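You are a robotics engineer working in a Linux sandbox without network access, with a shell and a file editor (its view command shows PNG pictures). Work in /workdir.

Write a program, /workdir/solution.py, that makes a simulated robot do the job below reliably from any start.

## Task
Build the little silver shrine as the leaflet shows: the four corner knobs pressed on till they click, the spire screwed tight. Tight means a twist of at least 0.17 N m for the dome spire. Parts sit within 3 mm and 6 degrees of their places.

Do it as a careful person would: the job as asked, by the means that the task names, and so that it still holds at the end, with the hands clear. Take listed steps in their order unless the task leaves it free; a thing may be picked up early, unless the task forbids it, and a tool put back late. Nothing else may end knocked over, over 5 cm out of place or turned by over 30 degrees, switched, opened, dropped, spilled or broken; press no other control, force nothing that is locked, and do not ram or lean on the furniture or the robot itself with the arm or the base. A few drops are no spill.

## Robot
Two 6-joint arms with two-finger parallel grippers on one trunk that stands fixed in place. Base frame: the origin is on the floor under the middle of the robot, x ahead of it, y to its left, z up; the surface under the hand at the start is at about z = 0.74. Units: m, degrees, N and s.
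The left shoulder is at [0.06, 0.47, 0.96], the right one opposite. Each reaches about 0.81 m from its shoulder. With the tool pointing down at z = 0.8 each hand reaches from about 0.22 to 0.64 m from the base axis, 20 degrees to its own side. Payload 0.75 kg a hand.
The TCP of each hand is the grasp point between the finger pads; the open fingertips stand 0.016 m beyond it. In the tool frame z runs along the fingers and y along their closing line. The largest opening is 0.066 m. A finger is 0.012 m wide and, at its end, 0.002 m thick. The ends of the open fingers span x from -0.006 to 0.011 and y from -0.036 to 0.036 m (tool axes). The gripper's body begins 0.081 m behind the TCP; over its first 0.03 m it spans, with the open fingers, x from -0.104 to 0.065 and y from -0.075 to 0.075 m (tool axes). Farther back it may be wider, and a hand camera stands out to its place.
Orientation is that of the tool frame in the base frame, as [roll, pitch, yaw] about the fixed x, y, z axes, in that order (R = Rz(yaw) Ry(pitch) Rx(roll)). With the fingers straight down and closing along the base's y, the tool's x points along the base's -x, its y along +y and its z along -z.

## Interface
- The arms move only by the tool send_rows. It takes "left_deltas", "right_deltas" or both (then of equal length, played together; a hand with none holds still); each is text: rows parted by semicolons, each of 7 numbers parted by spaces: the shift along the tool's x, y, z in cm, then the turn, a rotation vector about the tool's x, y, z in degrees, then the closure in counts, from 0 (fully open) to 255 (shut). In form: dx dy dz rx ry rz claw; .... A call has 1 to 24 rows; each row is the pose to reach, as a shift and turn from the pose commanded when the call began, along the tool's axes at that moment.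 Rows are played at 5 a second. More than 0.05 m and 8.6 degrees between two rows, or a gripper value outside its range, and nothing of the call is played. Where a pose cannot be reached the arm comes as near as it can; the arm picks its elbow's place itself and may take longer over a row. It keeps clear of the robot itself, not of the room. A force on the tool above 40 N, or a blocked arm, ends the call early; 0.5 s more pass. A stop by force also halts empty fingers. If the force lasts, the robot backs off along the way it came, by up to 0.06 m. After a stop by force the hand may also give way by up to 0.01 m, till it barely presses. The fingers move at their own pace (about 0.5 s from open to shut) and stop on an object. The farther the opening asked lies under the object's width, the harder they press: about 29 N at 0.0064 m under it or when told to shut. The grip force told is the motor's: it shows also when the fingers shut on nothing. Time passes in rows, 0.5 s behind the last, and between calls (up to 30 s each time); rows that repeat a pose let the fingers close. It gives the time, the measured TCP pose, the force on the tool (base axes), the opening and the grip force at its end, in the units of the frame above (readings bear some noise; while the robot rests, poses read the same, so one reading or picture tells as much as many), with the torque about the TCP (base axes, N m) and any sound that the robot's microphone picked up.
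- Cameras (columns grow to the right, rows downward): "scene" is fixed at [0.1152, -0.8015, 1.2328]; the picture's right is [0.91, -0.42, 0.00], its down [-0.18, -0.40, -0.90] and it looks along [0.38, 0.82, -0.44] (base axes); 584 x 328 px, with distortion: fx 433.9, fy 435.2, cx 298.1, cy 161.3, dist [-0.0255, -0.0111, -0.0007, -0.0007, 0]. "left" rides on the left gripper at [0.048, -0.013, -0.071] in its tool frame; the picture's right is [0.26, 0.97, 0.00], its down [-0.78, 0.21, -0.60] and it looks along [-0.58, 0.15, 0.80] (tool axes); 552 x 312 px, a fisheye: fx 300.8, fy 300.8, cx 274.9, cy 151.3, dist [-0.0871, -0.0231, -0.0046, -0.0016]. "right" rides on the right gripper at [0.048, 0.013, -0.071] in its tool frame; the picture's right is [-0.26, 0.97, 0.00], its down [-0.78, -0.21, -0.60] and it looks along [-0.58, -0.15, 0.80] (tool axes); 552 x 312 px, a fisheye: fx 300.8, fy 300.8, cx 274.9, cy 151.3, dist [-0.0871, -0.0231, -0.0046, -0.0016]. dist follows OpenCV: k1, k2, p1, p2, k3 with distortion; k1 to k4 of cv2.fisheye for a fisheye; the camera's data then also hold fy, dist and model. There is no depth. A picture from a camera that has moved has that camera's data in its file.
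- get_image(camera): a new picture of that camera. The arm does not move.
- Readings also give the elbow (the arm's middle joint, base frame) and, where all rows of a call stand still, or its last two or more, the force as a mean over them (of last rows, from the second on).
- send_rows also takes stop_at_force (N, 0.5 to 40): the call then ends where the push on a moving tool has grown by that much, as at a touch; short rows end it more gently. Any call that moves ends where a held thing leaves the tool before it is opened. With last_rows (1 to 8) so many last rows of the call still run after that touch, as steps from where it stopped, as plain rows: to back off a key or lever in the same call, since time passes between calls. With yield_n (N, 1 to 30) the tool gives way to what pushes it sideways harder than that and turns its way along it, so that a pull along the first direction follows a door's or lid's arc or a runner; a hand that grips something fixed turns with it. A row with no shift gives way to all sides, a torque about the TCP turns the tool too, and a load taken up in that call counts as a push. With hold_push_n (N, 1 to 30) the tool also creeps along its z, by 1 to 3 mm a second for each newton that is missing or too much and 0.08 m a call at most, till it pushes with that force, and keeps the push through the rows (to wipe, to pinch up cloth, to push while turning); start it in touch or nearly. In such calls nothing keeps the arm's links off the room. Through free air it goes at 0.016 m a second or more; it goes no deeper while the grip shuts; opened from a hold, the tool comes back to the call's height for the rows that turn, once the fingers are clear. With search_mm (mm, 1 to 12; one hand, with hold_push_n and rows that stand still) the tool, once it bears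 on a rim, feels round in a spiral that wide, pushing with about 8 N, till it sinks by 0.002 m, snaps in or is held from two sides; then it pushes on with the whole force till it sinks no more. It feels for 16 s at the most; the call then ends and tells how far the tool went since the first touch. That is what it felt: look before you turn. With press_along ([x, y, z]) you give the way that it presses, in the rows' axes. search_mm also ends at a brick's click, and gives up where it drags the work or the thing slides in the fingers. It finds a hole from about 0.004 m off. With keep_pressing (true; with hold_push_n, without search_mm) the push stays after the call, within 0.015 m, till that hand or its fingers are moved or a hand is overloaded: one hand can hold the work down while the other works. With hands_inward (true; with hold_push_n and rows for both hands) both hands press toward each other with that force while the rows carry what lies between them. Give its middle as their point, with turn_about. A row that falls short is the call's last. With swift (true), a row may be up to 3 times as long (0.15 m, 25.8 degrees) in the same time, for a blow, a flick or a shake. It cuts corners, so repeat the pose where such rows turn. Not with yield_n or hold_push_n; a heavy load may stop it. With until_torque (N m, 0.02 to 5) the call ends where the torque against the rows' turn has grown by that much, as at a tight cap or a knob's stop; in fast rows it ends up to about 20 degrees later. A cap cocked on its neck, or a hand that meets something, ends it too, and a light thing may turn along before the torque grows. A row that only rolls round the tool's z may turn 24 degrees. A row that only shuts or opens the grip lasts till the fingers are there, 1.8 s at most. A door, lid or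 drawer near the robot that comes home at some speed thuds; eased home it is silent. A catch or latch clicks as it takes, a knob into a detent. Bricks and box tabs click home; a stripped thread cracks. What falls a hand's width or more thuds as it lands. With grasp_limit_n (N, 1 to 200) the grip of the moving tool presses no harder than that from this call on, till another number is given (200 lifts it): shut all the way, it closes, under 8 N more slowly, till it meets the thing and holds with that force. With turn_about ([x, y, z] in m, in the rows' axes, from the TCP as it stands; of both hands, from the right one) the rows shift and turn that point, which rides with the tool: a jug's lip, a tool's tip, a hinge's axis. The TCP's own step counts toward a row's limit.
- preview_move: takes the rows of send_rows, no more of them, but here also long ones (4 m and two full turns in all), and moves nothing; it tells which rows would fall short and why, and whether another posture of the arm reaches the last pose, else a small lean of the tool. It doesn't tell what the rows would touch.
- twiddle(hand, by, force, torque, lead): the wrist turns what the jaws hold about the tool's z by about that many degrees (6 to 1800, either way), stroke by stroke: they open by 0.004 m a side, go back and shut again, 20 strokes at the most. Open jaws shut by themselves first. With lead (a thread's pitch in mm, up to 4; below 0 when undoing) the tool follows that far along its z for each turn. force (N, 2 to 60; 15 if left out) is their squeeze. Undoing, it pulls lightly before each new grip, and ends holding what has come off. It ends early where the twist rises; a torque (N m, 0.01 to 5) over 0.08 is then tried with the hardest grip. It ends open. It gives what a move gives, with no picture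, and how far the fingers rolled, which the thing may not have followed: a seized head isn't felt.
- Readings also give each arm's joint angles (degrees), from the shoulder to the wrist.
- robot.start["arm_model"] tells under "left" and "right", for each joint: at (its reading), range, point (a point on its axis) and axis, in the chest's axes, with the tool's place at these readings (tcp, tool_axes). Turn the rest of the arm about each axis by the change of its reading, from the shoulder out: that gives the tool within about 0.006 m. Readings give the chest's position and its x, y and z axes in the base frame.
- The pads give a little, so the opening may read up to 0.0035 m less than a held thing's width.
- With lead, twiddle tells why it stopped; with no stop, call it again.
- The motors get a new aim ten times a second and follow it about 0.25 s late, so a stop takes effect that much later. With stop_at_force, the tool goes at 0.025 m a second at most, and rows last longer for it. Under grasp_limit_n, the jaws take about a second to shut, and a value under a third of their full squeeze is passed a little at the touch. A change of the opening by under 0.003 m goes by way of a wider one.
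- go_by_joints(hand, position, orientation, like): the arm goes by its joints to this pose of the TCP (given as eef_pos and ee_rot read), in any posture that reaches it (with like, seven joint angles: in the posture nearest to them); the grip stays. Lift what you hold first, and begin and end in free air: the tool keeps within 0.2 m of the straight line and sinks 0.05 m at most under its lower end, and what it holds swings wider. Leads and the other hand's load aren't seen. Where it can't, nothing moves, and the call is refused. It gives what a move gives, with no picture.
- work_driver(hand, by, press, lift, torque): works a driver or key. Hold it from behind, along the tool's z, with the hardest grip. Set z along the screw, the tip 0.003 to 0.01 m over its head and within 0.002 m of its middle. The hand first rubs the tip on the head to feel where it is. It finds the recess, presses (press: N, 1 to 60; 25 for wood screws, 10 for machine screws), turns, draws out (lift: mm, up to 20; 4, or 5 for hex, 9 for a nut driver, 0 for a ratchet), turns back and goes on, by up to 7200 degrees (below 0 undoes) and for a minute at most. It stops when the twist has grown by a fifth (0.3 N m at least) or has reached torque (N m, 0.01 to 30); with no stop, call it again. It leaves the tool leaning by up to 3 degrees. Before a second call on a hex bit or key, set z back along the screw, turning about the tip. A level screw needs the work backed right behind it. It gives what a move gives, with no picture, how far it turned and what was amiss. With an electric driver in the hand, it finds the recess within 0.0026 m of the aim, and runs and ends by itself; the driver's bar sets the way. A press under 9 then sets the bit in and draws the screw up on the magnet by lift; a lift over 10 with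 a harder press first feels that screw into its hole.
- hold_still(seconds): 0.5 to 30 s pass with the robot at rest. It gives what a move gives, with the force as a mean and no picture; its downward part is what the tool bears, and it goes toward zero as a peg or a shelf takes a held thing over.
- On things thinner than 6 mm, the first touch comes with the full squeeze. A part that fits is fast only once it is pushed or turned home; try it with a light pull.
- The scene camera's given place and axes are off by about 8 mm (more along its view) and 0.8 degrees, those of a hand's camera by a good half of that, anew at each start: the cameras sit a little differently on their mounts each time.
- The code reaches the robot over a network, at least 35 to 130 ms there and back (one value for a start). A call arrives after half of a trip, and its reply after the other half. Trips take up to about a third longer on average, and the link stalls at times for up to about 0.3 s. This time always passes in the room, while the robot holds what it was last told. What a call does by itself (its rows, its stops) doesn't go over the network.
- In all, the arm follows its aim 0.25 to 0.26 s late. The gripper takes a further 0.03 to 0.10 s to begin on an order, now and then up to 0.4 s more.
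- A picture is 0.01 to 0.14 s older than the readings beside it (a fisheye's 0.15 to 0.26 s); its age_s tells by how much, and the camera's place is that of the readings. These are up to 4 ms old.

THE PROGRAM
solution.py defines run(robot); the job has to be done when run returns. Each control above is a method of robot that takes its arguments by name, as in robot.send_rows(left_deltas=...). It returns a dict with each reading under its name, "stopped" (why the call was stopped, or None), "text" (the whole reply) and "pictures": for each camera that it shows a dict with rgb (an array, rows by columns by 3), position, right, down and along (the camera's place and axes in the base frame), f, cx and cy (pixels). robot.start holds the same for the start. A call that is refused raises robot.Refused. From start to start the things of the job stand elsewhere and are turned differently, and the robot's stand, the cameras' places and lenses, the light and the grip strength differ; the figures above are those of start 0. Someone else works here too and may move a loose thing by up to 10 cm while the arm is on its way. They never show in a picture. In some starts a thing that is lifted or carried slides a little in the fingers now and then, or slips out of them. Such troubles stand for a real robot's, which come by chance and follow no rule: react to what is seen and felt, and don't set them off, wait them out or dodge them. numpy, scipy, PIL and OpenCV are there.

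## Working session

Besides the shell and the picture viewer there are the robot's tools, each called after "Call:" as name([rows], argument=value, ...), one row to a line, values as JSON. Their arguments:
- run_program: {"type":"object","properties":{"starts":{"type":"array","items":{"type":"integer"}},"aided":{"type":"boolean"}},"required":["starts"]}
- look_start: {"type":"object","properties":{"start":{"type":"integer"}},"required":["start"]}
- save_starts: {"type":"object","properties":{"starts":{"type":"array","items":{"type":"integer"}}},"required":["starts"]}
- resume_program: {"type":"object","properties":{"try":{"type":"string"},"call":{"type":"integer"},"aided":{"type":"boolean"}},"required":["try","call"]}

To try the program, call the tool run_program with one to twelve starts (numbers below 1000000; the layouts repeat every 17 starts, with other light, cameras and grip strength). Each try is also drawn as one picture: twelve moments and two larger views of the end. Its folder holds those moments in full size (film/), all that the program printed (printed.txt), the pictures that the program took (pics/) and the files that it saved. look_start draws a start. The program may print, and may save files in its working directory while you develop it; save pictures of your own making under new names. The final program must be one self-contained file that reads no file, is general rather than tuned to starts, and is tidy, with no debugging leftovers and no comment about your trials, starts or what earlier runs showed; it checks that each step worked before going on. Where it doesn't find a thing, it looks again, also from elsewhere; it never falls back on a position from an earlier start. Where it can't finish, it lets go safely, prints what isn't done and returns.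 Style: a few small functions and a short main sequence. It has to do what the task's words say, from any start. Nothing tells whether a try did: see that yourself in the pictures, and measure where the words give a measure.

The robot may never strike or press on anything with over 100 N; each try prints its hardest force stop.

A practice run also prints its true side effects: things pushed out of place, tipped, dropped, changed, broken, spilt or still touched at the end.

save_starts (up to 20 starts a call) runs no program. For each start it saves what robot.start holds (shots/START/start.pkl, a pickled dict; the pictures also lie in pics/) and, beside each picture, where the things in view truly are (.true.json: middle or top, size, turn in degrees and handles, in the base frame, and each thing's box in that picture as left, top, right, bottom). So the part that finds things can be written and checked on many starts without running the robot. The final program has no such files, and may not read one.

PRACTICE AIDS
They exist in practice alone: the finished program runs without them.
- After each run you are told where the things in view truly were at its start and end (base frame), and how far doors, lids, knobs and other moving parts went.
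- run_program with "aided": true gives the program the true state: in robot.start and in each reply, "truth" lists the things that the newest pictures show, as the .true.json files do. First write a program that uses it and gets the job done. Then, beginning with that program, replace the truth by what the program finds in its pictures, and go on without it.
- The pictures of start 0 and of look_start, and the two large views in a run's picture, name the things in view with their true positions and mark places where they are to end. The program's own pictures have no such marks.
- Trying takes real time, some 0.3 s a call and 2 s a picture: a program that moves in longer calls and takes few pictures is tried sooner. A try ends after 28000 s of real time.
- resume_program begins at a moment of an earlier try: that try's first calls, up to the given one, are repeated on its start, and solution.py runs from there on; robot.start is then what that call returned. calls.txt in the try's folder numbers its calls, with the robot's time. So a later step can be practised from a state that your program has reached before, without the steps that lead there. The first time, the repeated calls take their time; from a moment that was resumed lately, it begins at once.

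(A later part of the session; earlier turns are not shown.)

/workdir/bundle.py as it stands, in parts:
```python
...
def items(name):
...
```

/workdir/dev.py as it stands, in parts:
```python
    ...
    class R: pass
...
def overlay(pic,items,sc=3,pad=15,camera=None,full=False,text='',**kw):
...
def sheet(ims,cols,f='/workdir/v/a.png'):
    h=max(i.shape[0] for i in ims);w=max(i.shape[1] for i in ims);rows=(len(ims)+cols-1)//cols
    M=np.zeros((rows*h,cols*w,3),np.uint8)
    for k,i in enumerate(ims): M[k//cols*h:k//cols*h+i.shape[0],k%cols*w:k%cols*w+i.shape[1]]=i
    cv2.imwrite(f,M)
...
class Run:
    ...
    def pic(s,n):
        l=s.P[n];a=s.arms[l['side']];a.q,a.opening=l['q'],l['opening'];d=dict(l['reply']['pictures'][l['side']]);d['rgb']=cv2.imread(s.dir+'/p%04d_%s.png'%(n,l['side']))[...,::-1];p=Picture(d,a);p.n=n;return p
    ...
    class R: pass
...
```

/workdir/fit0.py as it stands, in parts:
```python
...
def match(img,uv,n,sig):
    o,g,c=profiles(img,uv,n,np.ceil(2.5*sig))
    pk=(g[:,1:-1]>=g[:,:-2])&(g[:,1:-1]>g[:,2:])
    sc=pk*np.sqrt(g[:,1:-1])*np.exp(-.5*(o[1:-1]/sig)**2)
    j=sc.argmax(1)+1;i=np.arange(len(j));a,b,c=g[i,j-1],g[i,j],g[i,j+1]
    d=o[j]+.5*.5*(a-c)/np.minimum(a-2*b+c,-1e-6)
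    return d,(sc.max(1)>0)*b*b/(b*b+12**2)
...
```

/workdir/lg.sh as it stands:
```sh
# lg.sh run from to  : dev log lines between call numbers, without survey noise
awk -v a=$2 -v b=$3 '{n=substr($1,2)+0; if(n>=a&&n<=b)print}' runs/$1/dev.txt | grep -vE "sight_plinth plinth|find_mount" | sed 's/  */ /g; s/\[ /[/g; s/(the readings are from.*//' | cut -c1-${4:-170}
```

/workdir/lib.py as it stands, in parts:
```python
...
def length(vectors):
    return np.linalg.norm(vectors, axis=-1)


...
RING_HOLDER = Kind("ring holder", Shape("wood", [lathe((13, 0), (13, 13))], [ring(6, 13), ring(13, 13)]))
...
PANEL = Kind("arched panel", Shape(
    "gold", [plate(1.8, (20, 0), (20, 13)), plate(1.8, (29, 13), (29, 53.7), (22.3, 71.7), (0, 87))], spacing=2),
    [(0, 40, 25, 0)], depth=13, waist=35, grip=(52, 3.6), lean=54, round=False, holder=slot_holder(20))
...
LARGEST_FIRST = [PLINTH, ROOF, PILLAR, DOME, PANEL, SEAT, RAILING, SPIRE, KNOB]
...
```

Call:
run_program(starts=[2,3,4,5,6,7,12,14,15,16], aided=true)

```text
start 2: the program ran to its end; ended at 1411 s after 820 calls; force stops 0; side effects: none; picture: runs/016_start2/film.png
truly, at the start (base frame, m): shrine plinth middle [0.436, -0.15, 0.771], turned -90.0 degrees; lotus seat middle [0.318, -0.263, 0.762], turned 103.0 degrees; arched panel middle [0.565, -0.29, 0.796], turned -90.0 degrees; side railing middle [0.58, -0.385, 0.775], turned -90.0 degrees; side railing middle [0.59, -0.035, 0.775], turned -90.0 degrees; shrine pillar middle [0.375, -0.29, 0.81], turned -90.0 degrees; shrine pillar middle [0.375, -0.35, 0.81], turned -90.0 degrees; shrine pillar middle [0.445, -0.29, 0.81], turned -90.0 degrees; shrine pillar middle [0.445, -0.35, 0.81], turned -90.0 degrees; shrine roof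 middle [0.487, 0.021, 0.787], turned -31.0 degrees; fluted dome middle [0.328, 0.182, 0.767], turned 1.0 degrees; corner knob middle [0.334, -0.199, 0.765], turned -122.0 degrees; corner knob middle [0.496, -0.271, 0.765], turned -27.0 degrees; corner knob middle [0.638, -0.304, 0.753], turned 18.0 degrees; corner knob middle [0.375, -0.251, 0.765], turned 16.0 degrees; dome spire middle [0.439, 0.221, 0.75], turned 144.0 degrees
truly, at the end (base frame, m): shrine plinth middle [0.436, -0.15, 0.771], turned -90.0 degrees; lotus seat middle [0.441, -0.15, 0.786], turned -1.0 degrees; arched panel middle [0.485, -0.15, 0.82], turned -90.0 degrees; side railing middle [0.445, -0.2, 0.799], turned 180.0 degrees; side railing middle [0.445, -0.1, 0.799], turned 180.0 degrees; shrine pillar middle [0.408, -0.103, 0.834], turned -162.0 degrees; shrine pillar middle [0.482, -0.197, 0.834], turned 15.0 degrees; shrine pillar middle [0.408, -0.197, 0.834], turned -76.0 degrees; shrine pillar middle [0.481, -0.104, 0.834], turned 136.0 degrees; shrine roof middle [0.446, -0.151, 0.911], turned -90.0 degrees; fluted dome middle [0.328, 0.182, 0.767], turned 1.0 degrees; corner knob middle [0.481, -0.104, 0.895], turned -50.0 degrees; corner knob middle [0.408, -0.103, 0.896], turned -135.0 degrees; corner knob middle [0.482, -0.197, 0.894], turned 102.0 degrees; corner knob middle [0.408, -0.197, 0.895], turned -46.0 degrees; dome spire middle [0.439, 0.221, 0.75], turned 144.0 degrees
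Trouble: the corner knob would not go in
Trouble: the roof is not where it was
Trouble: a corner knob would not click
dev stop
cpu 158 calls 820 t 1411.2

start 3: the program ran to its end; ended at 1449 s after 846 calls; force stops 0; side effects: none; picture: runs/016_start3/film.png
truly, at the start (base frame, m): shrine plinth middle [0.436, -0.15, 0.771], turned -90.0 degrees; lotus seat middle [0.523, -0.265, 0.762], turned 20.0 degrees; arched panel middle [0.565, -0.29, 0.796], turned -90.0 degrees; side railing middle [0.58, -0.385, 0.775], turned -90.0 degrees; side railing middle [0.59, -0.035, 0.775], turned -90.0 degrees; shrine pillar middle [0.375, -0.29, 0.81], turned -90.0 degrees; shrine pillar middle [0.375, -0.35, 0.81], turned -90.0 degrees; shrine pillar middle [0.445, -0.29, 0.81], turned -90.0 degrees; shrine pillar middle [0.445, -0.35, 0.81], turned -90.0 degrees; shrine roof middle [0.566, 0.075, 0.787], turned 78.0 degrees; fluted dome middle [0.295, 0.092, 0.768], turned 85.0 degrees; corner knob middle [0.322, -0.216, 0.765], turned 2.0 degrees; corner knob middle [0.333, -0.142, 0.765], turned -161.0 degrees; corner knob middle [0.386, -0.519, 0.753], turned -135.0 degrees; corner knob middle [0.641, -0.403, 0.753], turned -148.0 degrees; dome spire middle [0.486, -0.031, 0.777], turned -18.0 degrees
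truly, at the end (base frame, m): shrine plinth middle [0.435, -0.15, 0.771], turned -90.0 degrees; lotus seat middle [0.44, -0.15, 0.786], turned 80.0 degrees; arched panel middle [0.485, -0.15, 0.82], turned -90.0 degrees; side railing middle [0.444, -0.1, 0.799], turned 180.0 degrees; side railing middle [0.445, -0.2, 0.799], turned 180.0 degrees; shrine pillar middle [0.482, -0.103, 0.834], turned 134.0 degrees; shrine pillar middle [0.481, -0.197, 0.834], turned 15.0 degrees; shrine pillar middle [0.408, -0.197, 0.834], turned -76.0 degrees; shrine pillar middle [0.408, -0.103, 0.834], turned -150.0 degrees; shrine roof middle [0.445, -0.15, 0.911], turned 89.0 degrees; fluted dome middle [0.445, -0.151, 0.915], turned 84.0 degrees; corner knob middle [0.408, -0.104, 0.895], turned 153.0 degrees; corner knob middle [0.408, -0.197, 0.895], turned 63.0 degrees; corner knob middle [0.482, -0.103, 0.895], turned 123.0 degrees; corner knob middle [0.481, -0.197, 0.895], turned -28.0 degrees; dome spire middle [0.445, -0.15, 0.959], turned 119.0 degrees
The shrine is built.
cpu 140 calls 846 t 1449.3

start 4: the program ran to its end; ended at 688 s after 338 calls; force stops 0; side effects: none; picture: runs/016_start4/film.png
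truly, at the start (base frame, m): shrine plinth middle [0.452, -0.143, 0.771], turned -90.0 degrees; lotus seat middle [0.275, -0.176, 0.762], turned -151.0 degrees; arched panel middle [0.515, -0.34, 0.796], turned -90.0 degrees; side railing middle [0.53, -0.435, 0.775], turned -90.0 degrees; side railing middle [0.54, -0.085, 0.775], turned -90.0 degrees; shrine pillar middle [0.325, -0.34, 0.81], turned -90.0 degrees; shrine pillar middle [0.325, -0.4, 0.81], turned -90.0 degrees; shrine pillar middle [0.395, -0.34, 0.81], turned -90.0 degrees; shrine pillar middle [0.395, -0.4, 0.81], turned -90.0 degrees; shrine roof middle [0.475, 0.035, 0.787], turned -90.0 degrees; fluted dome middle [0.347, 0.072, 0.771], turned 117.0 degrees; corner knob middle [0.585, -0.42, 0.753], turned 41.0 degrees; corner knob middle [0.499, -0.27, 0.765], turned -44.0 degrees; corner knob middle [0.364, -0.539, 0.748], turned -180.0 degrees; corner knob middle [0.354, -0.201, 0.765], turned -71.0 degrees; dome spire middle [0.313, 0.14, 0.765], turned 103.0 degrees
truly, at the end (base frame, m): shrine plinth middle [0.452, -0.143, 0.771], turned -90.0 degrees; lotus seat middle [0.457, -0.143, 0.786], turned -120.0 degrees; arched panel middle [0.573, -0.139, 0.754], turned -83.0 degrees; side railing middle [0.53, -0.435, 0.775], turned -90.0 degrees; side railing middle [0.54, -0.085, 0.775], turned -90.0 degrees; shrine pillar middle [0.325, -0.34, 0.81], turned -90.0 degrees; shrine pillar middle [0.325, -0.4, 0.81], turned -90.0 degrees; shrine pillar middle [0.395, -0.34, 0.81], turned -90.0 degrees; shrine pillar middle [0.395, -0.4, 0.81], turned -90.0 degrees; shrine roof middle [0.475, 0.035, 0.787], turned -90.0 degrees; fluted dome middle [0.347, 0.072, 0.771], turned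 118.0 degrees; corner knob middle [0.585, -0.42, 0.753], turned 41.0 degrees; corner knob middle [0.499, -0.27, 0.765], turned -44.0 degrees; corner knob middle [0.364, -0.539, 0.748], turned -180.0 degrees; corner knob middle [0.354, -0.201, 0.765], turned -71.0 degrees; dome spire middle [0.313, 0.14, 0.765], turned 103.0 degrees
Trouble: the arched panel would not go in
Trouble: the arched panel is not in its place
Trouble: no arched panel was found within reach
dev stop
cpu 253 calls 338 t 687.9

start 5: the program ran to its end; ended at 1139 s after 623 calls; force stops 0; side effects: none; picture: runs/016_start5/film.png
truly, at the start (base frame, m): shrine plinth middle [0.391, -0.183, 0.771], turned 2.0 degrees; lotus seat middle [0.582, -0.179, 0.759], turned 178.0 degrees; arched panel middle [0.515, -0.29, 0.796], turned -90.0 degrees; side railing middle [0.53, -0.385, 0.775], turned -90.0 degrees; side railing middle [0.54, -0.035, 0.775], turned -90.0 degrees; shrine pillar middle [0.325, -0.29, 0.81], turned -90.0 degrees; shrine pillar middle [0.325, -0.35, 0.81], turned -90.0 degrees; shrine pillar middle [0.395, -0.29, 0.81], turned -90.0 degrees; shrine pillar middle [0.395, -0.35, 0.81], turned -90.0 degrees; shrine roof middle [0.344, 0.192, 0.784], turned -52.0 degrees; fluted dome middle [0.316, 0.034, 0.771], turned 170.0 degrees; corner knob middle [0.265, -0.318, 0.765], turned -105.0 degrees; corner knob middle [0.592, -0.349, 0.748], turned 110.0 degrees; corner knob middle [0.263, -0.235, 0.765], turned 2.0 degrees; corner knob middle [0.325, -0.483, 0.753], turned 19.0 degrees; dome spire middle [0.278, -0.083, 0.777], turned 40.0 degrees
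truly, at the end (base frame, m): shrine plinth middle [0.392, -0.183, 0.771], turned 2.0 degrees; arched panel middle [0.39, -0.134, 0.82], turned -178.0 degrees; side railing middle [0.441, -0.172, 0.799], turned -88.0 degrees; shrine pillar middle [0.44, -0.209, 0.834], turned 25.0 degrees; shrine pillar middle [0.344, -0.138, 0.834], turned -131.0 degrees; shrine pillar middle [0.438, -0.135, 0.834], turned 68.0 degrees; shrine pillar middle [0.345, -0.212, 0.834], turned -58.0 degrees; shrine roof middle [0.392, -0.173, 0.911], turned -178.0 degrees; fluted dome middle [0.316, 0.034, 0.771], turned 170.0 degrees; corner knob middle [0.438, -0.135, 0.895], turned 3.0 degrees; corner knob middle [0.592, -0.349, 0.748], turned 110.0 degrees; corner knob middle [0.344, -0.138, 0.895], turned -117.0 degrees; corner knob middle [0.439, -0.209, 0.895], turned -115.0 degrees; dome spire middle [0.278, -0.083, 0.777], turned 40.0 degrees; green work board middle [0.415, -0.15, 0.753], turned -90.0 degrees; blue work t-shirt middle [0.599, 0.29, 0.79]
Trouble: the corner knob would not go in
Trouble: the corner knob is not where it was
Trouble: no corner knob was found within reach
dev stop
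cpu 195 calls 623 t 1138.6

start 6: the program ran to its end; ended at 1261 s after 757 calls; force stops 0; side effects: shrine knob on the floor; picture: runs/016_start6/film.png
truly, at the start (base frame, m): shrine plinth middle [0.538, -0.12, 0.771], turned -173.0 degrees; lotus seat middle [0.545, -0.337, 0.762], turned -175.0 degrees; arched panel middle [0.615, -0.29, 0.796], turned -90.0 degrees; side railing middle [0.63, -0.385, 0.775], turned -90.0 degrees; side railing middle [0.64, -0.035, 0.775], turned -90.0 degrees; shrine pillar middle [0.425, -0.29, 0.81], turned -90.0 degrees; shrine pillar middle [0.425, -0.35, 0.81], turned -90.0 degrees; shrine pillar middle [0.495, -0.29, 0.81], turned -90.0 degrees; shrine pillar middle [0.495, -0.35, 0.81], turned -90.0 degrees; shrine roof middle [0.575, 0.085, 0.787], turned -90.0 degrees; fluted dome middle [0.378, 0.065, 0.771], turned 0.0 degrees; corner knob middle [0.336, -0.276, 0.753], turned -101.0 degrees; corner knob middle [0.343, -0.23, 0.753], turned 53.0 degrees; corner knob middle [0.39, -0.38, 0.765], turned 4.0 degrees; corner knob middle [0.653, -0.29, 0.765], turned -117.0 degrees; dome spire middle [0.44, 0.045, 0.777], turned 32.0 degrees
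truly, at the end (base frame, m): shrine plinth middle [0.462, -0.174, 0.771], turned -176.0 degrees; lotus seat middle [0.462, -0.18, 0.786], turned 82.0 degrees; arched panel middle [0.477, -0.225, 0.819], turned 10.0 degrees; side railing middle [0.512, -0.179, 0.799], turned 95.0 degrees; side railing middle [0.41, -0.182, 0.805], turned 94.0 degrees; shrine pillar middle [0.519, -0.213, 0.835], turned 30.0 degrees; shrine pillar middle [0.412, -0.149, 0.834], turned -131.0 degrees; shrine pillar middle [0.418, -0.224, 0.834], turned -87.0 degrees; shrine pillar middle [0.506, -0.143, 0.834], turned 132.0 degrees; shrine roof middle [0.458, -0.176, 0.919], turned -178.0 degrees; fluted dome middle [0.378, 0.065, 0.771], turned 0.0 degrees; corner knob middle [0.381, -0.056, 0.765], turned -130.0 degrees; corner knob middle [0.343, -0.23, 0.753], turned 53.0 degrees; corner knob middle [-0.122, -0.459, 0.007], turned 3.0 degrees; corner knob middle [0.653, -0.29, 0.765], turned -117.0 degrees; dome spire middle [0.44, 0.045, 0.777], turned 32.0 degrees
Trouble: the corner knob would not go in
Trouble: the corner knob would not go in
Trouble: the fingers missed the corner knob
dev stop
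cpu 142 calls 757 t 1261.2

start 7: the program ran to its end; ended at 1083 s after 549 calls; force stops 0; side effects: none; picture: runs/016_start7/film.png
truly, at the start (base frame, m): shrine plinth middle [0.371, -0.235, 0.771], turned 12.0 degrees; lotus seat middle [0.336, -0.055, 0.762], turned -70.0 degrees; arched panel middle [0.565, -0.34, 0.796], turned -90.0 degrees; side railing middle [0.58, -0.435, 0.775], turned -90.0 degrees; side railing middle [0.59, -0.085, 0.775], turned -90.0 degrees; shrine pillar middle [0.375, -0.34, 0.81], turned -90.0 degrees; shrine pillar middle [0.375, -0.4, 0.81], turned -90.0 degrees; shrine pillar middle [0.445, -0.34, 0.81], turned -90.0 degrees; shrine pillar middle [0.445, -0.4, 0.81], turned -90.0 degrees; shrine roof middle [0.395, 0.147, 0.784], turned -41.0 degrees; fluted dome middle [0.569, -0.231, 0.771], turned 67.0 degrees; corner knob middle [0.47, -0.535, 0.753], turned -59.0 degrees; corner knob middle [0.285, -0.411, 0.748], turned -93.0 degrees; corner knob middle [0.502, -0.37, 0.765], turned -61.0 degrees; corner knob middle [0.509, -0.439, 0.765], turned -97.0 degrees; dome spire middle [0.336, 0.025, 0.777], turned -18.0 degrees
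truly, at the end (base frame, m): shrine plinth middle [0.371, -0.235, 0.771], turned 12.0 degrees; lotus seat middle [0.37, -0.23, 0.786], turned 17.0 degrees; arched panel middle [0.361, -0.187, 0.82], turned -169.0 degrees; side railing middle [0.32, -0.236, 0.799], turned -78.0 degrees; shrine pillar middle [0.331, -0.271, 0.834], turned -79.0 degrees; shrine pillar middle [0.407, -0.18, 0.834], turned 86.0 degrees; shrine pillar middle [0.315, -0.199, 0.834], turned -123.0 degrees; shrine roof middle [0.369, -0.225, 0.911], turned -168.0 degrees; fluted dome middle [0.569, -0.231, 0.771], turned 67.0 degrees; corner knob middle [0.315, -0.199, 0.895], turned 19.0 degrees; corner knob middle [0.355, -0.063, 0.76], turned -94.0 degrees; corner knob middle [0.407, -0.18, 0.895], turned 174.0 degrees; corner knob middle [0.422, -0.252, 0.895], turned 43.0 degrees; dome spire middle [0.336, 0.025, 0.777], turned -18.0 degrees; green work board middle [0.465, -0.2, 0.753], turned -90.0 degrees
Trouble: the corner knob is not where it was
Trouble: the corner knob is not where it was
Trouble: the corner knob is not where it was
dev stop
cpu 261 calls 549 t 1083.4

start 12: the program ran to its end; ended at 1456 s after 849 calls; force stops 0; side effects: none; picture: runs/016_start12/film.png
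truly, at the start (base frame, m): shrine plinth middle [0.442, -0.147, 0.771], turned -13.0 degrees; lotus seat middle [0.412, -0.022, 0.762], turned -7.0 degrees; arched panel middle [0.565, -0.29, 0.796], turned -90.0 degrees; side railing middle [0.58, -0.385, 0.775], turned -90.0 degrees; side railing middle [0.59, -0.035, 0.775], turned -90.0 degrees; shrine pillar middle [0.375, -0.29, 0.81], turned -90.0 degrees; shrine pillar middle [0.375, -0.35, 0.81], turned -90.0 degrees; shrine pillar middle [0.445, -0.29, 0.81], turned -90.0 degrees; shrine pillar middle [0.445, -0.35, 0.81], turned -90.0 degrees; shrine roof middle [0.449, 0.082, 0.787], turned 4.0 degrees; fluted dome middle [0.439, 0.208, 0.759], turned 62.0 degrees; corner knob middle [0.605, -0.243, 0.765], turned 104.0 degrees; corner knob middle [0.296, -0.238, 0.753], turned -47.0 degrees; corner knob middle [0.351, -0.255, 0.765], turned -119.0 degrees; corner knob middle [0.359, -0.516, 0.753], turned 164.0 degrees; dome spire middle [0.332, 0.123, 0.777], turned 159.0 degrees
truly, at the end (base frame, m): shrine plinth middle [0.443, -0.146, 0.771], turned -13.0 degrees; lotus seat middle [0.443, -0.142, 0.786], turned 10.0 degrees; arched panel middle [0.454, -0.098, 0.82], turned 167.0 degrees; side railing middle [0.396, -0.126, 0.799], turned -103.0 degrees; shrine pillar middle [0.499, -0.112, 0.834], turned 63.0 degrees; shrine pillar middle [0.39, -0.163, 0.834], turned -72.0 degrees; shrine pillar middle [0.407, -0.09, 0.834], turned -163.0 degrees; shrine roof middle [0.444, -0.137, 0.911], turned -14.0 degrees; fluted dome middle [0.444, -0.137, 0.915], turned 27.0 degrees; corner knob middle [0.407, -0.09, 0.895], turned 61.0 degrees; corner knob middle [0.39, -0.163, 0.895], turned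 -14.0 degrees; corner knob middle [0.482, -0.184, 0.895], turned -49.0 degrees; corner knob middle [0.499, -0.112, 0.895], turned 19.0 degrees; dome spire middle [0.444, -0.137, 0.959], turned 90.0 degrees
Trouble: the corner knob is not where it was
Trouble: the corner knob would not go in
The shrine is built.
cpu 148 calls 849 t 1455.7

start 14: the program ran to its end; ended at 1232 s after 631 calls; force stops 0; side effects: none; picture: runs/016_start14/film.png
truly, at the start (base frame, m): shrine plinth middle [0.48, -0.18, 0.771], turned -78.0 degrees; lotus seat middle [0.352, -0.253, 0.762], turned -54.0 degrees; arched panel middle [0.565, -0.34, 0.796], turned -90.0 degrees; side railing middle [0.58, -0.435, 0.775], turned -90.0 degrees; side railing middle [0.59, -0.085, 0.775], turned -90.0 degrees; shrine pillar middle [0.375, -0.34, 0.81], turned -90.0 degrees; shrine pillar middle [0.375, -0.4, 0.81], turned -90.0 degrees; shrine pillar middle [0.445, -0.34, 0.81], turned -90.0 degrees; shrine pillar middle [0.445, -0.4, 0.81], turned -90.0 degrees; shrine roof middle [0.525, 0.035, 0.787], turned -90.0 degrees; fluted dome middle [0.354, 0.155, 0.759], turned -136.0 degrees; corner knob middle [0.476, -0.358, 0.765], turned 79.0 degrees; corner knob middle [0.324, -0.403, 0.765], turned -18.0 degrees; corner knob middle [0.652, -0.344, 0.747], turned -4.0 degrees; corner knob middle [0.288, -0.43, 0.753], turned 131.0 degrees; dome spire middle [0.452, 0.191, 0.75], turned 33.0 degrees
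truly, at the end (base frame, m): shrine plinth middle [0.48, -0.18, 0.771], turned -78.0 degrees; lotus seat middle [0.485, -0.178, 0.786], turned -102.0 degrees; arched panel middle [0.528, -0.17, 0.82], turned -79.0 degrees; side railing middle [0.479, -0.129, 0.799], turned -168.0 degrees; side railing middle [0.499, -0.227, 0.799], turned -168.0 degrees; shrine pillar middle [0.462, -0.232, 0.834], turned -48.0 degrees; shrine pillar middle [0.516, -0.124, 0.834], turned 147.0 degrees; shrine pillar middle [0.535, -0.216, 0.834], turned 26.0 degrees; shrine pillar middle [0.443, -0.139, 0.834], turned -138.0 degrees; shrine roof middle [0.49, -0.178, 0.911], turned -79.0 degrees; fluted dome middle [0.354, 0.155, 0.759], turned -136.0 degrees; corner knob middle [0.535, -0.216, 0.895], turned -131.0 degrees; corner knob middle [0.516, -0.124, 0.895], turned -141.0 degrees; corner knob middle [0.314, 0.013, 0.759], turned 145.0 degrees; corner knob middle [0.443, -0.139, 0.895], turned 111.0 degrees; dome spire middle [0.452, 0.191, 0.75], turned 32.0 degrees
Trouble: the right arm was stopped: out of reach
Trouble: the fingers missed the corner knob
Trouble: the right arm was stopped: out of reach
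dev stop
cpu 243 calls 631 t 1231.6

start 15: the program ran to its end; ended at 1183 s after 704 calls; force stops 0; side effects: none; picture: runs/016_start15/film.png
truly, at the start (base frame, m): shrine plinth middle [0.536, -0.203, 0.771], turned 13.0 degrees; lotus seat middle [0.316, 0.04, 0.762], turned -115.0 degrees; arched panel middle [0.565, -0.34, 0.796], turned -90.0 degrees; side railing middle [0.58, -0.435, 0.775], turned -90.0 degrees; side railing middle [0.59, -0.085, 0.775], turned -90.0 degrees; shrine pillar middle [0.375, -0.34, 0.81], turned -90.0 degrees; shrine pillar middle [0.375, -0.4, 0.81], turned -90.0 degrees; shrine pillar middle [0.445, -0.34, 0.81], turned -90.0 degrees; shrine pillar middle [0.445, -0.4, 0.81], turned -90.0 degrees; shrine roof middle [0.5, -0.011, 0.787], turned -80.0 degrees; fluted dome middle [0.385, 0.005, 0.771], turned -90.0 degrees; corner knob middle [0.313, -0.278, 0.765], turned 49.0 degrees; corner knob middle [0.532, -0.411, 0.765], turned 79.0 degrees; corner knob middle [0.34, -0.351, 0.765], turned 141.0 degrees; corner knob middle [0.424, -0.565, 0.753], turned 96.0 degrees; dome spire middle [0.418, 0.141, 0.765], turned -145.0 degrees
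truly, at the end (base frame, m): shrine plinth middle [0.463, -0.208, 0.771], turned 14.0 degrees; lotus seat middle [0.461, -0.204, 0.786], turned -120.0 degrees; arched panel middle [0.451, -0.161, 0.82], turned -166.0 degrees; side railing middle [0.412, -0.212, 0.799], turned -76.0 degrees; side railing middle [0.509, -0.187, 0.799], turned -77.0 degrees; shrine pillar middle [0.406, -0.176, 0.834], turned -135.0 degrees; shrine pillar middle [0.515, -0.224, 0.834], turned 44.0 degrees; shrine pillar middle [0.424, -0.247, 0.834], turned -76.0 degrees; shrine roof middle [0.461, -0.2, 0.911], turned -166.0 degrees; fluted dome middle [0.461, -0.2, 0.915], turned -91.0 degrees; corner knob middle [0.424, -0.247, 0.895], turned 0.0 degrees; corner knob middle [0.515, -0.224, 0.895], turned -115.0 degrees; dome spire middle [0.461, -0.2, 0.959], turned -50.0 degrees; green work board middle [0.465, -0.2, 0.753], turned -90.0 degrees
The shrine is built.
cpu 116 calls 704 t 1182.9

start 16: the program ran to its end; ended at 1211 s after 725 calls; force stops 0; side effects: none; picture: runs/016_start16/film.png
truly, at the start (base frame, m): shrine plinth middle [0.407, -0.162, 0.771], turned 136.0 degrees; lotus seat middle [0.298, -0.344, 0.759], turned 2.0 degrees; arched panel middle [0.565, -0.34, 0.796], turned -90.0 degrees; side railing middle [0.58, -0.435, 0.775], turned -90.0 degrees; side railing middle [0.59, -0.085, 0.775], turned -90.0 degrees; shrine pillar middle [0.375, -0.34, 0.81], turned -90.0 degrees; shrine pillar middle [0.375, -0.4, 0.81], turned -90.0 degrees; shrine pillar middle [0.445, -0.34, 0.81], turned -90.0 degrees; shrine pillar middle [0.445, -0.4, 0.81], turned -90.0 degrees; shrine roof middle [0.541, 0.027, 0.787],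 turned 15.0 degrees; fluted dome middle [0.411, -0.005, 0.771], turned -177.0 degrees; corner knob middle [0.295, -0.401, 0.753], turned 180.0 degrees; corner knob middle [0.521, -0.35, 0.765], turned -109.0 degrees; corner knob middle [0.528, -0.316, 0.765], turned -100.0 degrees; corner knob middle [0.535, -0.24, 0.765], turned -88.0 degrees; dome spire middle [0.291, 0.111, 0.765], turned -178.0 degrees
truly, at the end (base frame, m): shrine plinth middle [0.407, -0.162, 0.771], turned 136.0 degrees; lotus seat middle [0.403, -0.165, 0.786], turned 20.0 degrees; side railing middle [0.365, -0.133, 0.799], turned 46.0 degrees; shrine pillar middle [0.342, -0.161, 0.834], turned -120.0 degrees; shrine pillar middle [0.46, -0.174, 0.834], turned 60.0 degrees; shrine pillar middle [0.393, -0.109, 0.834], turned -179.0 degrees; shrine roof middle [0.402, -0.167, 0.911], turned -44.0 degrees; fluted dome middle [0.402, -0.167, 0.915], turned 140.0 degrees; corner knob middle [0.341, -0.161, 0.895], turned 177.0 degrees; corner knob middle [0.393, -0.109, 0.895], turned 147.0 degrees; corner knob middle [0.409, -0.228, 0.895], turned -10.0 degrees; corner knob middle [0.46, -0.174, 0.895], turned 77.0 degrees; dome spire middle [0.402, -0.167, 0.963], turned 108.0 degrees; green work board middle [0.465, -0.2, 0.753], turned -90.0 degrees; shrine leaflet middle [0.741, -0.212, 0.873], turned -91.0 degrees
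Trouble: the right arm was stopped: stopped in row 9 (right hand): the arm was blocked; the commanded pose is now the measured one
Trouble: the spire is not on its stud
Trouble: the spire is not on its stud
dev stop
cpu 176 calls 725 t 1210.6
```

```bash
cd /workdir; cp -r src src_ctx9a; cat > st1.py <<'E'
import sys,re,glob,numpy as np
rows={}
for f in sorted(glob.glob('runs/%s_*/dev.txt'%sys.argv[1])):
    kind=None;seq=[]
    for l in open(f):
        m=re.search(r'== (?:\w+ )?(\w+) (right|left) (onto|down)',l)
        if m:kind=m.group(1)
        m=re.match(r'\[(\d+)\]\s+(start|line_up|dip|feel_down|slide|lean) \[([^\]]*)\] \[([^\]]*)\]',l)
        if m:
            if m.group(2)=='start':seq=[]
            seq.append((m.group(2),np.array(m.group(3).split(),float),np.array(m.group(4).split(),float)))
        m=re.match(r'\[(\d+)\]\s+sink (\w+)',l)
        if m:
            ns=sum(s[0]=='dip' for s in seq)
            rows.setdefault(kind,[]).append('%s/%s:%d(%.0f %.0f %.1f)%s'%(f.split('start')[1][:-8],m.group(1),ns,*seq[-1][1],'' if m.group(2)=='True' else 'FAIL'))
for k,v in rows.items():
    print(k,' '.join(v))
E
python3 st1.py 016; grep -h "!!" runs/016_*/dev.txt | wc -l; for n in 2 4 5 6 7 12 14 16; do echo "-- $n"; grep -E "!!|pop|thud" runs/016_start$n/dev.txt | cut -c1-150; done
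```

```text
seat 12/75:1(1 0 -0.6) 14/76:1(0 -0 -0.2) 15/94:1(-0 1 -0.3) 16/90:1(-1 -0 -0.4) 2/86:1(0 -0 -0.1) 3/76:1(-0 -0 -0.4) 4/80:1(0 0 0.5) 5/78:1(3 -1 2.2) 6/94:1(-0 -0 1.2) 7/78:1(0 1 -0.9)
panel 12/113:2(1 3 2.1) 14/107:1(-2 -1 -0.1) 15/120:1(-1 1 0.2) 16/119:1(1 1 2.2) 2/113:1(-1 -1 -0.2) 3/107:1(-1 -1 -0.3) 4/107:1(-4 -2 -8.8)FAIL 4/121:1(-5 -2 -9.0)FAIL 4/133:1(-5 -2 -9.4)FAIL 4/155:2(4 -0 3.4) 4/227:1(-6 -5 -7.7)FAIL 4/239:1(1 -0 4.2) 5/106:1(1 0 -0.0) 6/172:7(6 -1 0.8) 7/103:1(-0 1 1.0)
railing 12/149:1(-0 1 3.0) 12/177:1(-1 1 1.2) 14/138:1(1 0 -0.8) 14/172:1(0 -1 -0.1) 15/177:5(-2 -4 -5.3) 15/232:7(3 -0 17.2)FAIL 15/244:1(-1 2 1.6) 16/147:1(-1 -1 -0.6) 16/211:7(2 2 10.5)FAIL 16/226:1(1 1 2.7) 2/147:1(0 2 -2.1) 2/186:2(1 -0 4.9) 3/140:1(0 1 2.7) 3/173:1(-0 -0 3.1) 5/135:1(-2 -1 -4.3) 5/166:1(0 0 1.5) 6/227:4(2 4 1.3) 6/261:1(-0 -1 3.0) 7/133:1(0 -1 2.1) 7/163:1(1 -0 3.2)
pillar 12/206:1(-0 -0 -0.7) 12/234:1(0 -0 0.5) 12/266:1(-0 0 -1.2) 12/293:1(-0 -0 0.8) 14/201:1(0 -1 -1.3) 14/227:1(-1 -0 -0.3) 14/256:1(-1 -0 0.2) 14/285:1(-1 -1 -1.0) 15/277:1(-1 -0 0.8) 15/305:1(-0 0 -0.5) 15/355:4(0 1 0.4) 15/386:1(-0 -0 0.3) 16/256:1(-2 -1 0.3) 16/287:1(-1 -1 -0.1) 16/318:1(-1 -0 -0.5) 16/344:1(-1 -1 0.3) 2/218:1(-1 -1 -0.4) 2/248:1(-1 -1 0.0) 2/274:1(-1 -1 -0.5) 2/303:1(-1 -1 -0.5) 3/226:1(-0 -0 -0.6) 3/252:1(-2 0 0.6) 3/283:1(-1 0 -0.4) 3/321:2(1 0 -0.5) 5/196:1(1 1 0.9) 5/227:1(0 0 -0.4) 5/256:1(1 1 0.5) 5/289:1(0 -0 0.8) 6/295:1(-1 -0 0.1) 6/372:7(3 -1 -0.3) 6/410:1(-0 1 1.4) 6/441:1(-1 -1 0.6) 7/194:1(-1 -0 1.3) 7/223:1(-1 0 -0.2) 7/253:1(-1 0 1.3) 7/278:1(-1 0 1.1)
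roof 12/326:1(1 0 2.4) 14/316:1(-0 -1 -0.5) 15/421:1(-1 2 1.7) 16/450:1(0 0 0.3) 2/337:1(-1 -0 0.3) 3/379:1(-1 -0 1.1) 5/346:1(1 1 1.3) 6/524:4(4 2 4.4) 7/333:1(-0 1 2.1)
knob 12/353:1(-1 0 -2.3) 12/434:1(-1 0 -0.8) 12/466:1(0 -1 0.7) 12/483:1(2 2 2.7) 12/498:1(1 -0 1.4) 12/614:1(-1 -1 -1.8) 12/644:1(0 -0 1.8) 14/348:1(2 1 -0.9) 14/378:1(1 0 -0.3) 14/447:7(1 -4 -1.2) 15/447:1(-1 -1 -1.4) 15/475:1(0 -0 -0.7) 15/502:1(0 0 -0.7) 15/527:1(-0 -0 -0.2) 16/478:1(0 -0 -0.1) 16/512:1(0 -1 -1.0) 16/542:1(-0 1 -1.4) 16/572:1(-1 0 -1.1) 2/398:7(1 -0 7.6)FAIL 2/411:1(0 1 -1.3) 2/426:1(-3 -1 -2.6) 2/582:1(3 0 0.1) 2/607:3(-6 1 -1.8) 2/636:1(-1 -0 -0.3) 2/666:1(-1 -1 -1.0) 2/694:1(-2 0 -0.4) 3/413:2(-1 1 -0.3) 3/426:1(-2 1 -1.6) 3/462:1(-0 1 -0.7) 3/492:1(0 1 -1.6) 3/505:1(-1 -0 -1.5) 3/540:1(-1 1 -0.7) 5/374:1(-0 0 -1.4) 5/409:1(0 -1 -1.2) 5/438:1(-2 2 -0.1) 5/453:1(-2 3 -1.1) 5/466:1(-1 1 1.8) 5/617:1(0 1 -0.7) 6/549:1(-2 -3 -6.1) 6/564:1(-2 -1 -6.3) 6/580:1(-6 -4 -3.0)FAIL 6/664:1(-5 -3 -7.5)FAIL 6/675:1(-4 -4 -6.8)FAIL 6/688:1(-1 -2 -7.3)FAIL 7/361:1(1 -0 0.4) 7/389:1(0 -0 -1.5) 7/420:1(-0 0 -0.2)
dome 12/705:1(-0 1 0.1) 15/566:1(-0 0 -0.2) 16/605:1(-0 1 0.1) 3/643:1(-1 -0 0.3)
spire 12/738:1(2 1 -0.6) 15/616:1(-0 1 0.0) 16/659:1(1 -0 -1.5) 3/668:1(0 -0 -0.1)
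23
-- 2
[430] !! in set_in Trouble('the corner knob would not go in')
[500] !! in see_base Trouble('the roof is not where it was')
[668]       # send_rows None ['heard: pop']
[715]       # send_rows None ['heard: pop']
[756]       # send_rows None ['heard: pop, pop']
[805]       # send_rows None ['heard: pop, pop, pop']
[818] !! in click_knobs Trouble('a corner knob would not click')
-- 4
[134] !! in set_in Trouble('the arched panel would not go in')
[249] !! in check_seated Trouble('the arched panel is not in its place')
[336] !! in next_move Trouble('no arched panel was found within reach')
-- 5
[470] !! in set_in Trouble('the corner knob would not go in')
[524] !! in see_loose Trouble('the corner knob is not where it was')
[621] !! in next_move Trouble('no corner knob was found within reach')
-- 6
[581] !! in set_in Trouble('the corner knob would not go in')
[689] !! in set_in Trouble('the corner knob would not go in')
[755]       # send_rows None ['heard: thud, thud']
[755] !! in take_hold Trouble('the fingers missed the corner knob')
-- 7
[449] !! in see_loose Trouble('the corner knob is not where it was')
[498] !! in see_loose Trouble('the corner knob is not where it was')
[547] !! in see_loose Trouble('the corner knob is not where it was')
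-- 12
[363] !! in see_loose Trouble('the corner knob is not where it was')
[502]       # send_rows None ['heard: pop']
[502] !! in set_in Trouble('the corner knob would not go in')
-- 14
[350]       # send_rows None ['heard: pop']
[479] !! in pick Trouble('the right arm was stopped: out of reach')
[581] !! in take_hold Trouble('the fingers missed the corner knob')
[628] !! in pick Trouble('the right arm was stopped: out of reach')
-- 16
[368] !! in set_in Trouble('the right arm was stopped: stopped in row 9 (right hand): the arm was blocked; the commanded pose is now the measured one'
[670] !! in screw_tight Trouble('the spire is not on its stud')
[723] !! in screw_tight Trouble('the spire is not on its stud')
```

```bash
cd /workdir; bash lg.sh 016_start4 83 160 150; cat st3.py; cat sh.py
```

```text
[84] see_base plinth 0.62 0.56 [-0.29 0.02 -0.52 -0.23 0.65 -0.05]
[84] see_built lotus seat 0.81 0.97 [0.24 0.11 -0.09 -0.32 0.11 -0.19]
[84] seated [0.461, -0.141, 0.78] TRUE [0.457, -0.143, 0.786] y-120.0 t0 TRUE [0.452, -0.143, 0.771] y-90.0 t0
[84] == arched panel right onto plinth from [520. -338. 752.] to [505. -141. 771.] cost 1.9 skew 0 lean 0/0 t=184 cpu 0
[86] fit_from arched panel 0.63 0.56 [-0.47 -1.71 0.02 0.13 0.43 0.52]
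[86] loose [0.52, -0.339, 0.796] TRUE [0.515, -0.34, 0.796] y-90.0 t0
[92] shut 3.0 [1.06 -0.28 0.57 -0.14 0.09 -0.07] [-0.3 0.6 -0.5]
[94] lifted [0.46 -0.72 23.23 -0.24 0.19 -0.06]
[95] fit_from arched panel 0.56 0.45 [-0.16 1.06 -0.17 -0.46 0.11 0.38]
[95] held at [2.14 0.64 10.41] open 2.8
[97] fit_from arched panel 0.26 0.45 [-0.11 0.02 0.12 -0.02 -0.01 0.17]
[97] fit_from arched panel 0.28 0.48 [-1.55 -0.35 -0.27 0.06 0.67 0. ]
[97] fit_from arched panel 0.24 0.46 [-0.93 -0.16 -0.12 0.04 0.82 0.39]
[97] fit_from arched panel 0.25 0.47 [-1.61 -0.08 -1.02 -0.29 1.04 -0.43]
[97] fit_from arched panel 0.27 0.47 [-1.35 -0.61 -1.17 -0.06 -1.06 0.56]
[97] fit_from arched panel 0.61 0.70 [-4.86 -1.93 -2.14 0.64 -2.16 0.3 ]
[97] fit_from arched panel 0.27 0.53 [1.92 -0.67 -0.15 0.41 3.58 0.25]
[97] fit_from arched panel 0.21 0.43 [-0.91 0.23 0.24 -0.54 -1.19 1.58]
[97] held at [-0.78 -0.71 20.31] open 2.8
[97] see_base plinth 0.78 0.21 [0.2 1.04 -0.02 -0.05 0.03 -0.18]
[99] fit_from arched panel 0.43 0.60 [-0.33 -1.9 0.1 0.99 -0.04 1.39]
[99] fit_from arched panel 0.67 0.81 [1.12 -4.09 -0.87 2.7 0.52 2.34]
[99] fit_from arched panel 0.67 0.84 [-3.72 -4.14 -0.97 2.8 -2.3 2.21]
[99] fit_from arched panel 0.76 0.80 [-4.59 -4.49 -2.15 2.46 -2.81 2.32]
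[99] fit_from arched panel 0.67 0.77 [-5.25 -4.72 -1.73 2.47 -3.31 2.03]
[99] fit_from arched panel 0.58 0.75 [-5.22 -4.9 -2.01 2.38 -2.75 1.86]
[99] fit_from arched panel 0.68 0.76 [1.54 -4.7 1.05 2.8 0.82 2.4 ]
[99] fit_from arched panel 0.65 0.63 [-1.4 -3.01 -1.48 2.14 0.44 1.99]
[99] held at [-3.04 -2.85 22.36] open 2.8
[99] see_base plinth 0.70 0.22 [-0.17 0.1 0.19 -0.02 0.04 0.1 ]
[99] start [4.6 4.14 17.98] [2.71 -2.41 -2.36] [-4. -1.8 -3.3]
[103] line_up [-0.39 -0.27 12.2 ] [1.97 -1.55 -2.22] [-5.5 -4.5 -3.4]
[104] dip [-1.45 -0.99 7.62] [1.75 -1.16 -2.25] [-6.4 -3.8 0.3]
[106] feel_down [-2.22 -1.08 -0.03] [1.74 -0.86 -2.28] [2.8 2. 2.8]
[107] lean [-4.16 -2.5 -8.84] [1.31 -0.38 -2.32] [-8.4 -6.9 2.2]
[107] sink False
[108] slide [0.01 -0.67 35.26] [-0.14 0.11 -0.02] [-8.8 -6.6 -4.1]
[109] fit_from arched panel 0.65 0.78 [0.48 0.01 -0.19 0.03 0.41 0.22]
[109] held at [-2.94 -2.79 22.14] open 2.8
[109] see_base plinth 0.60 0.20 [0.39 -0.17 -0.08 0.01 0.13 0.02]
[110] slide [0.1 0.01 19.93] [0.02 0.17 0.16] [-2. -1.8 -1.8]
[111] fit_from arched panel 0.71 0.77 [0.02 -0. -0.02 -0.05 -0.06 0.14]
[111] held at [-2.88 -2.83 22.13] open 2.8
[111] see_base plinth 0.60 0.18 [-0.45 0.13 0.16 0. -0.2 -0.21]
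[111] start [0.23 0.21 19.77] [0. 0.36 0.21] [-2. -1.8 -1.8]
[116] line_up [1.97 2.13 24.7 ] [0.13 -0.03 0.15] [-3.4 -3. -2.5]
[117] dip [-1.15 -0.33 10.23] [-0.64 1.01 0.15] [3. 3.2 2.2]
[120] feel_down [-3.28 -1.21 -2.25] [-1. 1.68 0.17] [-1.5 0. 3.8]
[121] lean [-4.95 -2.37 -8.98] [-1.23 2.06 0.12] [-3.8 -2.8 3. ]
[121] sink False
[122] slide [-0.56 -1.07 38.02] [-0.17 0.05 0.15] [-1.3 -0.8 -1.6]
[123] fit_from arched panel 0.72 0.74 [-0. 0.02 -0.01 -0.05 -0.02 -0.02]
[123] held at [-2.86 -2.86 22.11] open 2.6
[123] see_base plinth 0.67 0.20 [0.21 -0.02 -0.12 -0.08 -0.15 0.11]
[124] slide [0.64 -0.83 19.21] [-0.25 -0. 0.17] [7.3 5.5 0.5]
[125] fit_from arched panel 0.68 0.76 [0.01 -0.01 0.01 0.13 0.04 -0.1 ]
[125] held at [-2.88 -2.76 22.12] open 2.6
[125] see_base plinth 0.62 0.17 [0.15 -0.32 0.32 -0.05 -0.22 -0.1 ]
[125] start [0.41 -0.57 18.8 ] [-0.15 0.18 0.27] [7.3 5.5 0.5]
[128] line_up [1.8 1.39 19.95] [0.18 -0.2 0.41] [8.8 5.7 1. ]
[129] dip [-0.8 -0.11 10.03] [-0.28 0.57 0.33] [4.2 3.7 2.4]
[132] feel_down [-3.64 -1.5 -3.85] [-0.63 1.24 0.36] [1.6 3.2 2.6]
[133] lean [-4.64 -2.43 -9.37] [-0.84 1.42 0.33] [3.1 1.5 9. ]
[133] sink False
[134] slide [0.54 0.31 39.19] [0.18 -0.19 -0.18] [-1.8 -0.8 -1.4]
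[134] !! in set_in Trouble('the arched panel would not go in')
[134] LET GO
[137] fit_from arched panel 0.41 0.78 [0.07 0.29 0.18 -0.13 -0.03 -0.5 ]
[137] fit_from arched panel 0.39 0.78 [0.17 0.42 0.49 -0.31 0.36 -0.53]
[137] fit_from arched panel 0.40 0.77 [0.3 0.57 2.49 -0.13 -1.1 -0.45]
[137] fit_from arched panel 0.47 0.77 [-1.51 -0.53 -1.92 0.47 -0.06 -1.08]
[137] fit_from arched panel 0.38 0.73 [-0.94 -0.02 -1.16 -0.37 -0.41 -0.94]
[137] fit_from arched panel 0.39 0.71 [0.29 -0.02 -1.07 -0.55 0.12 -0.84]
[137] fit_from arched panel 0.42 0.76 [5.22 0.06 0.48 0.47 2.58 -0.74]
[137] fit_from arched panel 0.35 0.76 [-3.99 0.68 -1.01 -0.52 -2.59 -0.07]
[137] held at [-2.77 -2.62 22.3 ] open 2.6
[137] see_base slot holder 0.77 0.58 [-0.17 1.99 -2.68 0.17 0.01 -0.32]
[139] fit_from arched panel 0.30 0.75 [0.05 0.35 0.03 -0.13 0.12 -0.38]
[139] fit_from arched panel 0.38 0.65 [1.2 1.48 -0.08 -0.92 1.24 -1. ]
[139] fit_from arched panel 0.34 0.64 [1.76 1.6 2.88 -1.12 1.02 -0.21]
[139] fit_from arched panel 0.33 0.70 [0.21 0.37 -2.83 -0.33 0.99 -0.71]
[139] fit_from arched panel 0.30 0.67 [-0.16 0.08 -0.63 -0.21 0.19 -0.75]
[139] fit_from arched panel 0.42 0.62 [-0.79 0.88 -0.97 -1.06 -0.52 -1.5 ]
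[139] fit_from arched panel 0.35 0.62 [3.25 1.27 0.78 -0.46 1.44 -1.31]
[139] fit_from arched panel 0.37 0.62 [-6.44 1.54 0.08 -1.04 -4.16 -0.74]
[139] held at [-2.81 -2.41 22.31] open 2.6
[139] see_base slot holder 0.89 0.47 [0.01 -0.6 -1.04 0.07 0.01 0.25]
[139] start [-1. 0.18 22.9 ] [-0.09 0.22 0.16] [3.8 1.9 -1.1]
[142] line_up [5.3 1.41 27.05] [-0.03 -0.68 0.13] [6.2 1.4 -0.5]
[143] dip [-2.04 -0.92 8.89] [-0.65 1.38 0.06] [-7.1 -1.3 1.2]
[145] feel_down [0.13 -0.66 5.61] [-0.53 0.99 0.19] [0.3 0.3 11.6]
[147] feel_down [1.78 -0.69 5.37] [-0.4 0.5 0.13] [4.4 1.3 17.2]
[148] slide [-0.19 -0.52 18.08] [0.1 0.33 0.05] [-2.7 -0.4 -2.2]
[149] line_up [5.04 0.9 21.42] [0.24 -0.36 0.1 ] [-6.5 -2.2 -2. ]
[150] dip [0.37 -0.78 8.64] [-0.14 1.01 0.09] [-6.7 -2. -0.2]
[152] feel_down [2.14 -0.54 5.17] [-0.12 0.61 0.22] [1.2 -1. 11.9]
[154] feel_down [4.15 -0.48 4.51] [0.01 0.22 0.15] [5.1 -0.2 15.5]
[155] lean [3.86 -0.47 3.42] [0.01 0.12 0.16] [0.8 1. 11.6]
[155] sink True
import sys
from dev import *
ims=[]
for a in sys.argv[3:]:
    r,n=a.split(':');n=int(n);R=Run(r)
    F=[l for l in R.L if l['call']=='tag' and l['name']=='fit' and l['pic']==n];p=R.pic(n);im=[]
    f=[l for l in F if l['who']=='see_held'][0];k=KINDS[f['kind'].split()[-1]]
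    o=overlay(p,[(k.shape,f['pose'])],sc=float(sys.argv[2]).__int__(),pad=35,camera=p.arm.mount,text='%s %.2f'%(a,f['score']))
    ims.append(o)
sheet(ims,int(sys.argv[1]))
# sh.py run cols scale n[:x0,y0,x1,y1]...
import sys;from dev import *
d=glob.glob(f'/workdir/runs/{sys.argv[1]}')[0];ims=[]
for k in sys.argv[4:]:
    k=k.split(':');i=cv2.imread(glob.glob(d+'/p%04d_*.png'%int(k[0]))[0])
    if len(k)>1: x0,y0,x1,y1=map(int,k[1].split(','));i=i[y0:y1,x0:x1]
    i=cv2.resize(i,None,fx=float(sys.argv[3]),fy=float(sys.argv[3]),interpolation=cv2.INTER_CUBIC);cv2.putText(i,k[0],(3,14),0,0.5,(0,255,255),1);ims.append(i)
sheet(ims,int(sys.argv[2]))
```

```bash
cd /workdir; cat > fv.py <<'E'
# fv.py cols scale run:pic[:k,k..]  overlays fits of that picture (k = index; g = guess of first; default best)
import sys
from dev import *
ims=[];RR={}
SH={k.name:k for k in LARGEST_FIRST+[RING_HOLDER,PANEL.holder]}
for a in sys.argv[3:]:
    r,n,*ks=a.split(':');n=int(n);R=RR.setdefault(r,None) or Run(r);RR[r]=R
    F=[l for l in R.L if l['call']=='tag' and l['name']=='fit' and l['pic']==n];p=R.pic(n)
    for k in (ks[0].split(',') if ks else ['b']):
        f=max((l for l in F if l['kind']==F[0]['kind']),key=lambda l:l['score']) if k=='b' else F[0] if k in'gn' else F[int(k)]
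        T=f['guess'] if k=='g' else f['pose'];held=length(T[:3,3])<.2
        im=overlay(p,[(SH[f['kind']].shape,T)],sc=int(sys.argv[2]),pad=35,camera=p.arm.mount if held else None,text='%s %s %.2f'%(a[4:],k,f['score']))
        if k=='n':im=overlay(p,[],sc=1,full=True)
        ims.append(im)
sheet(ims,int(sys.argv[1]))
E
python3 fv.py 3 2 016_start4:95:0,n 016_start4:97:g,b,n 016_start4:99:b
```

```text
(no output)
```

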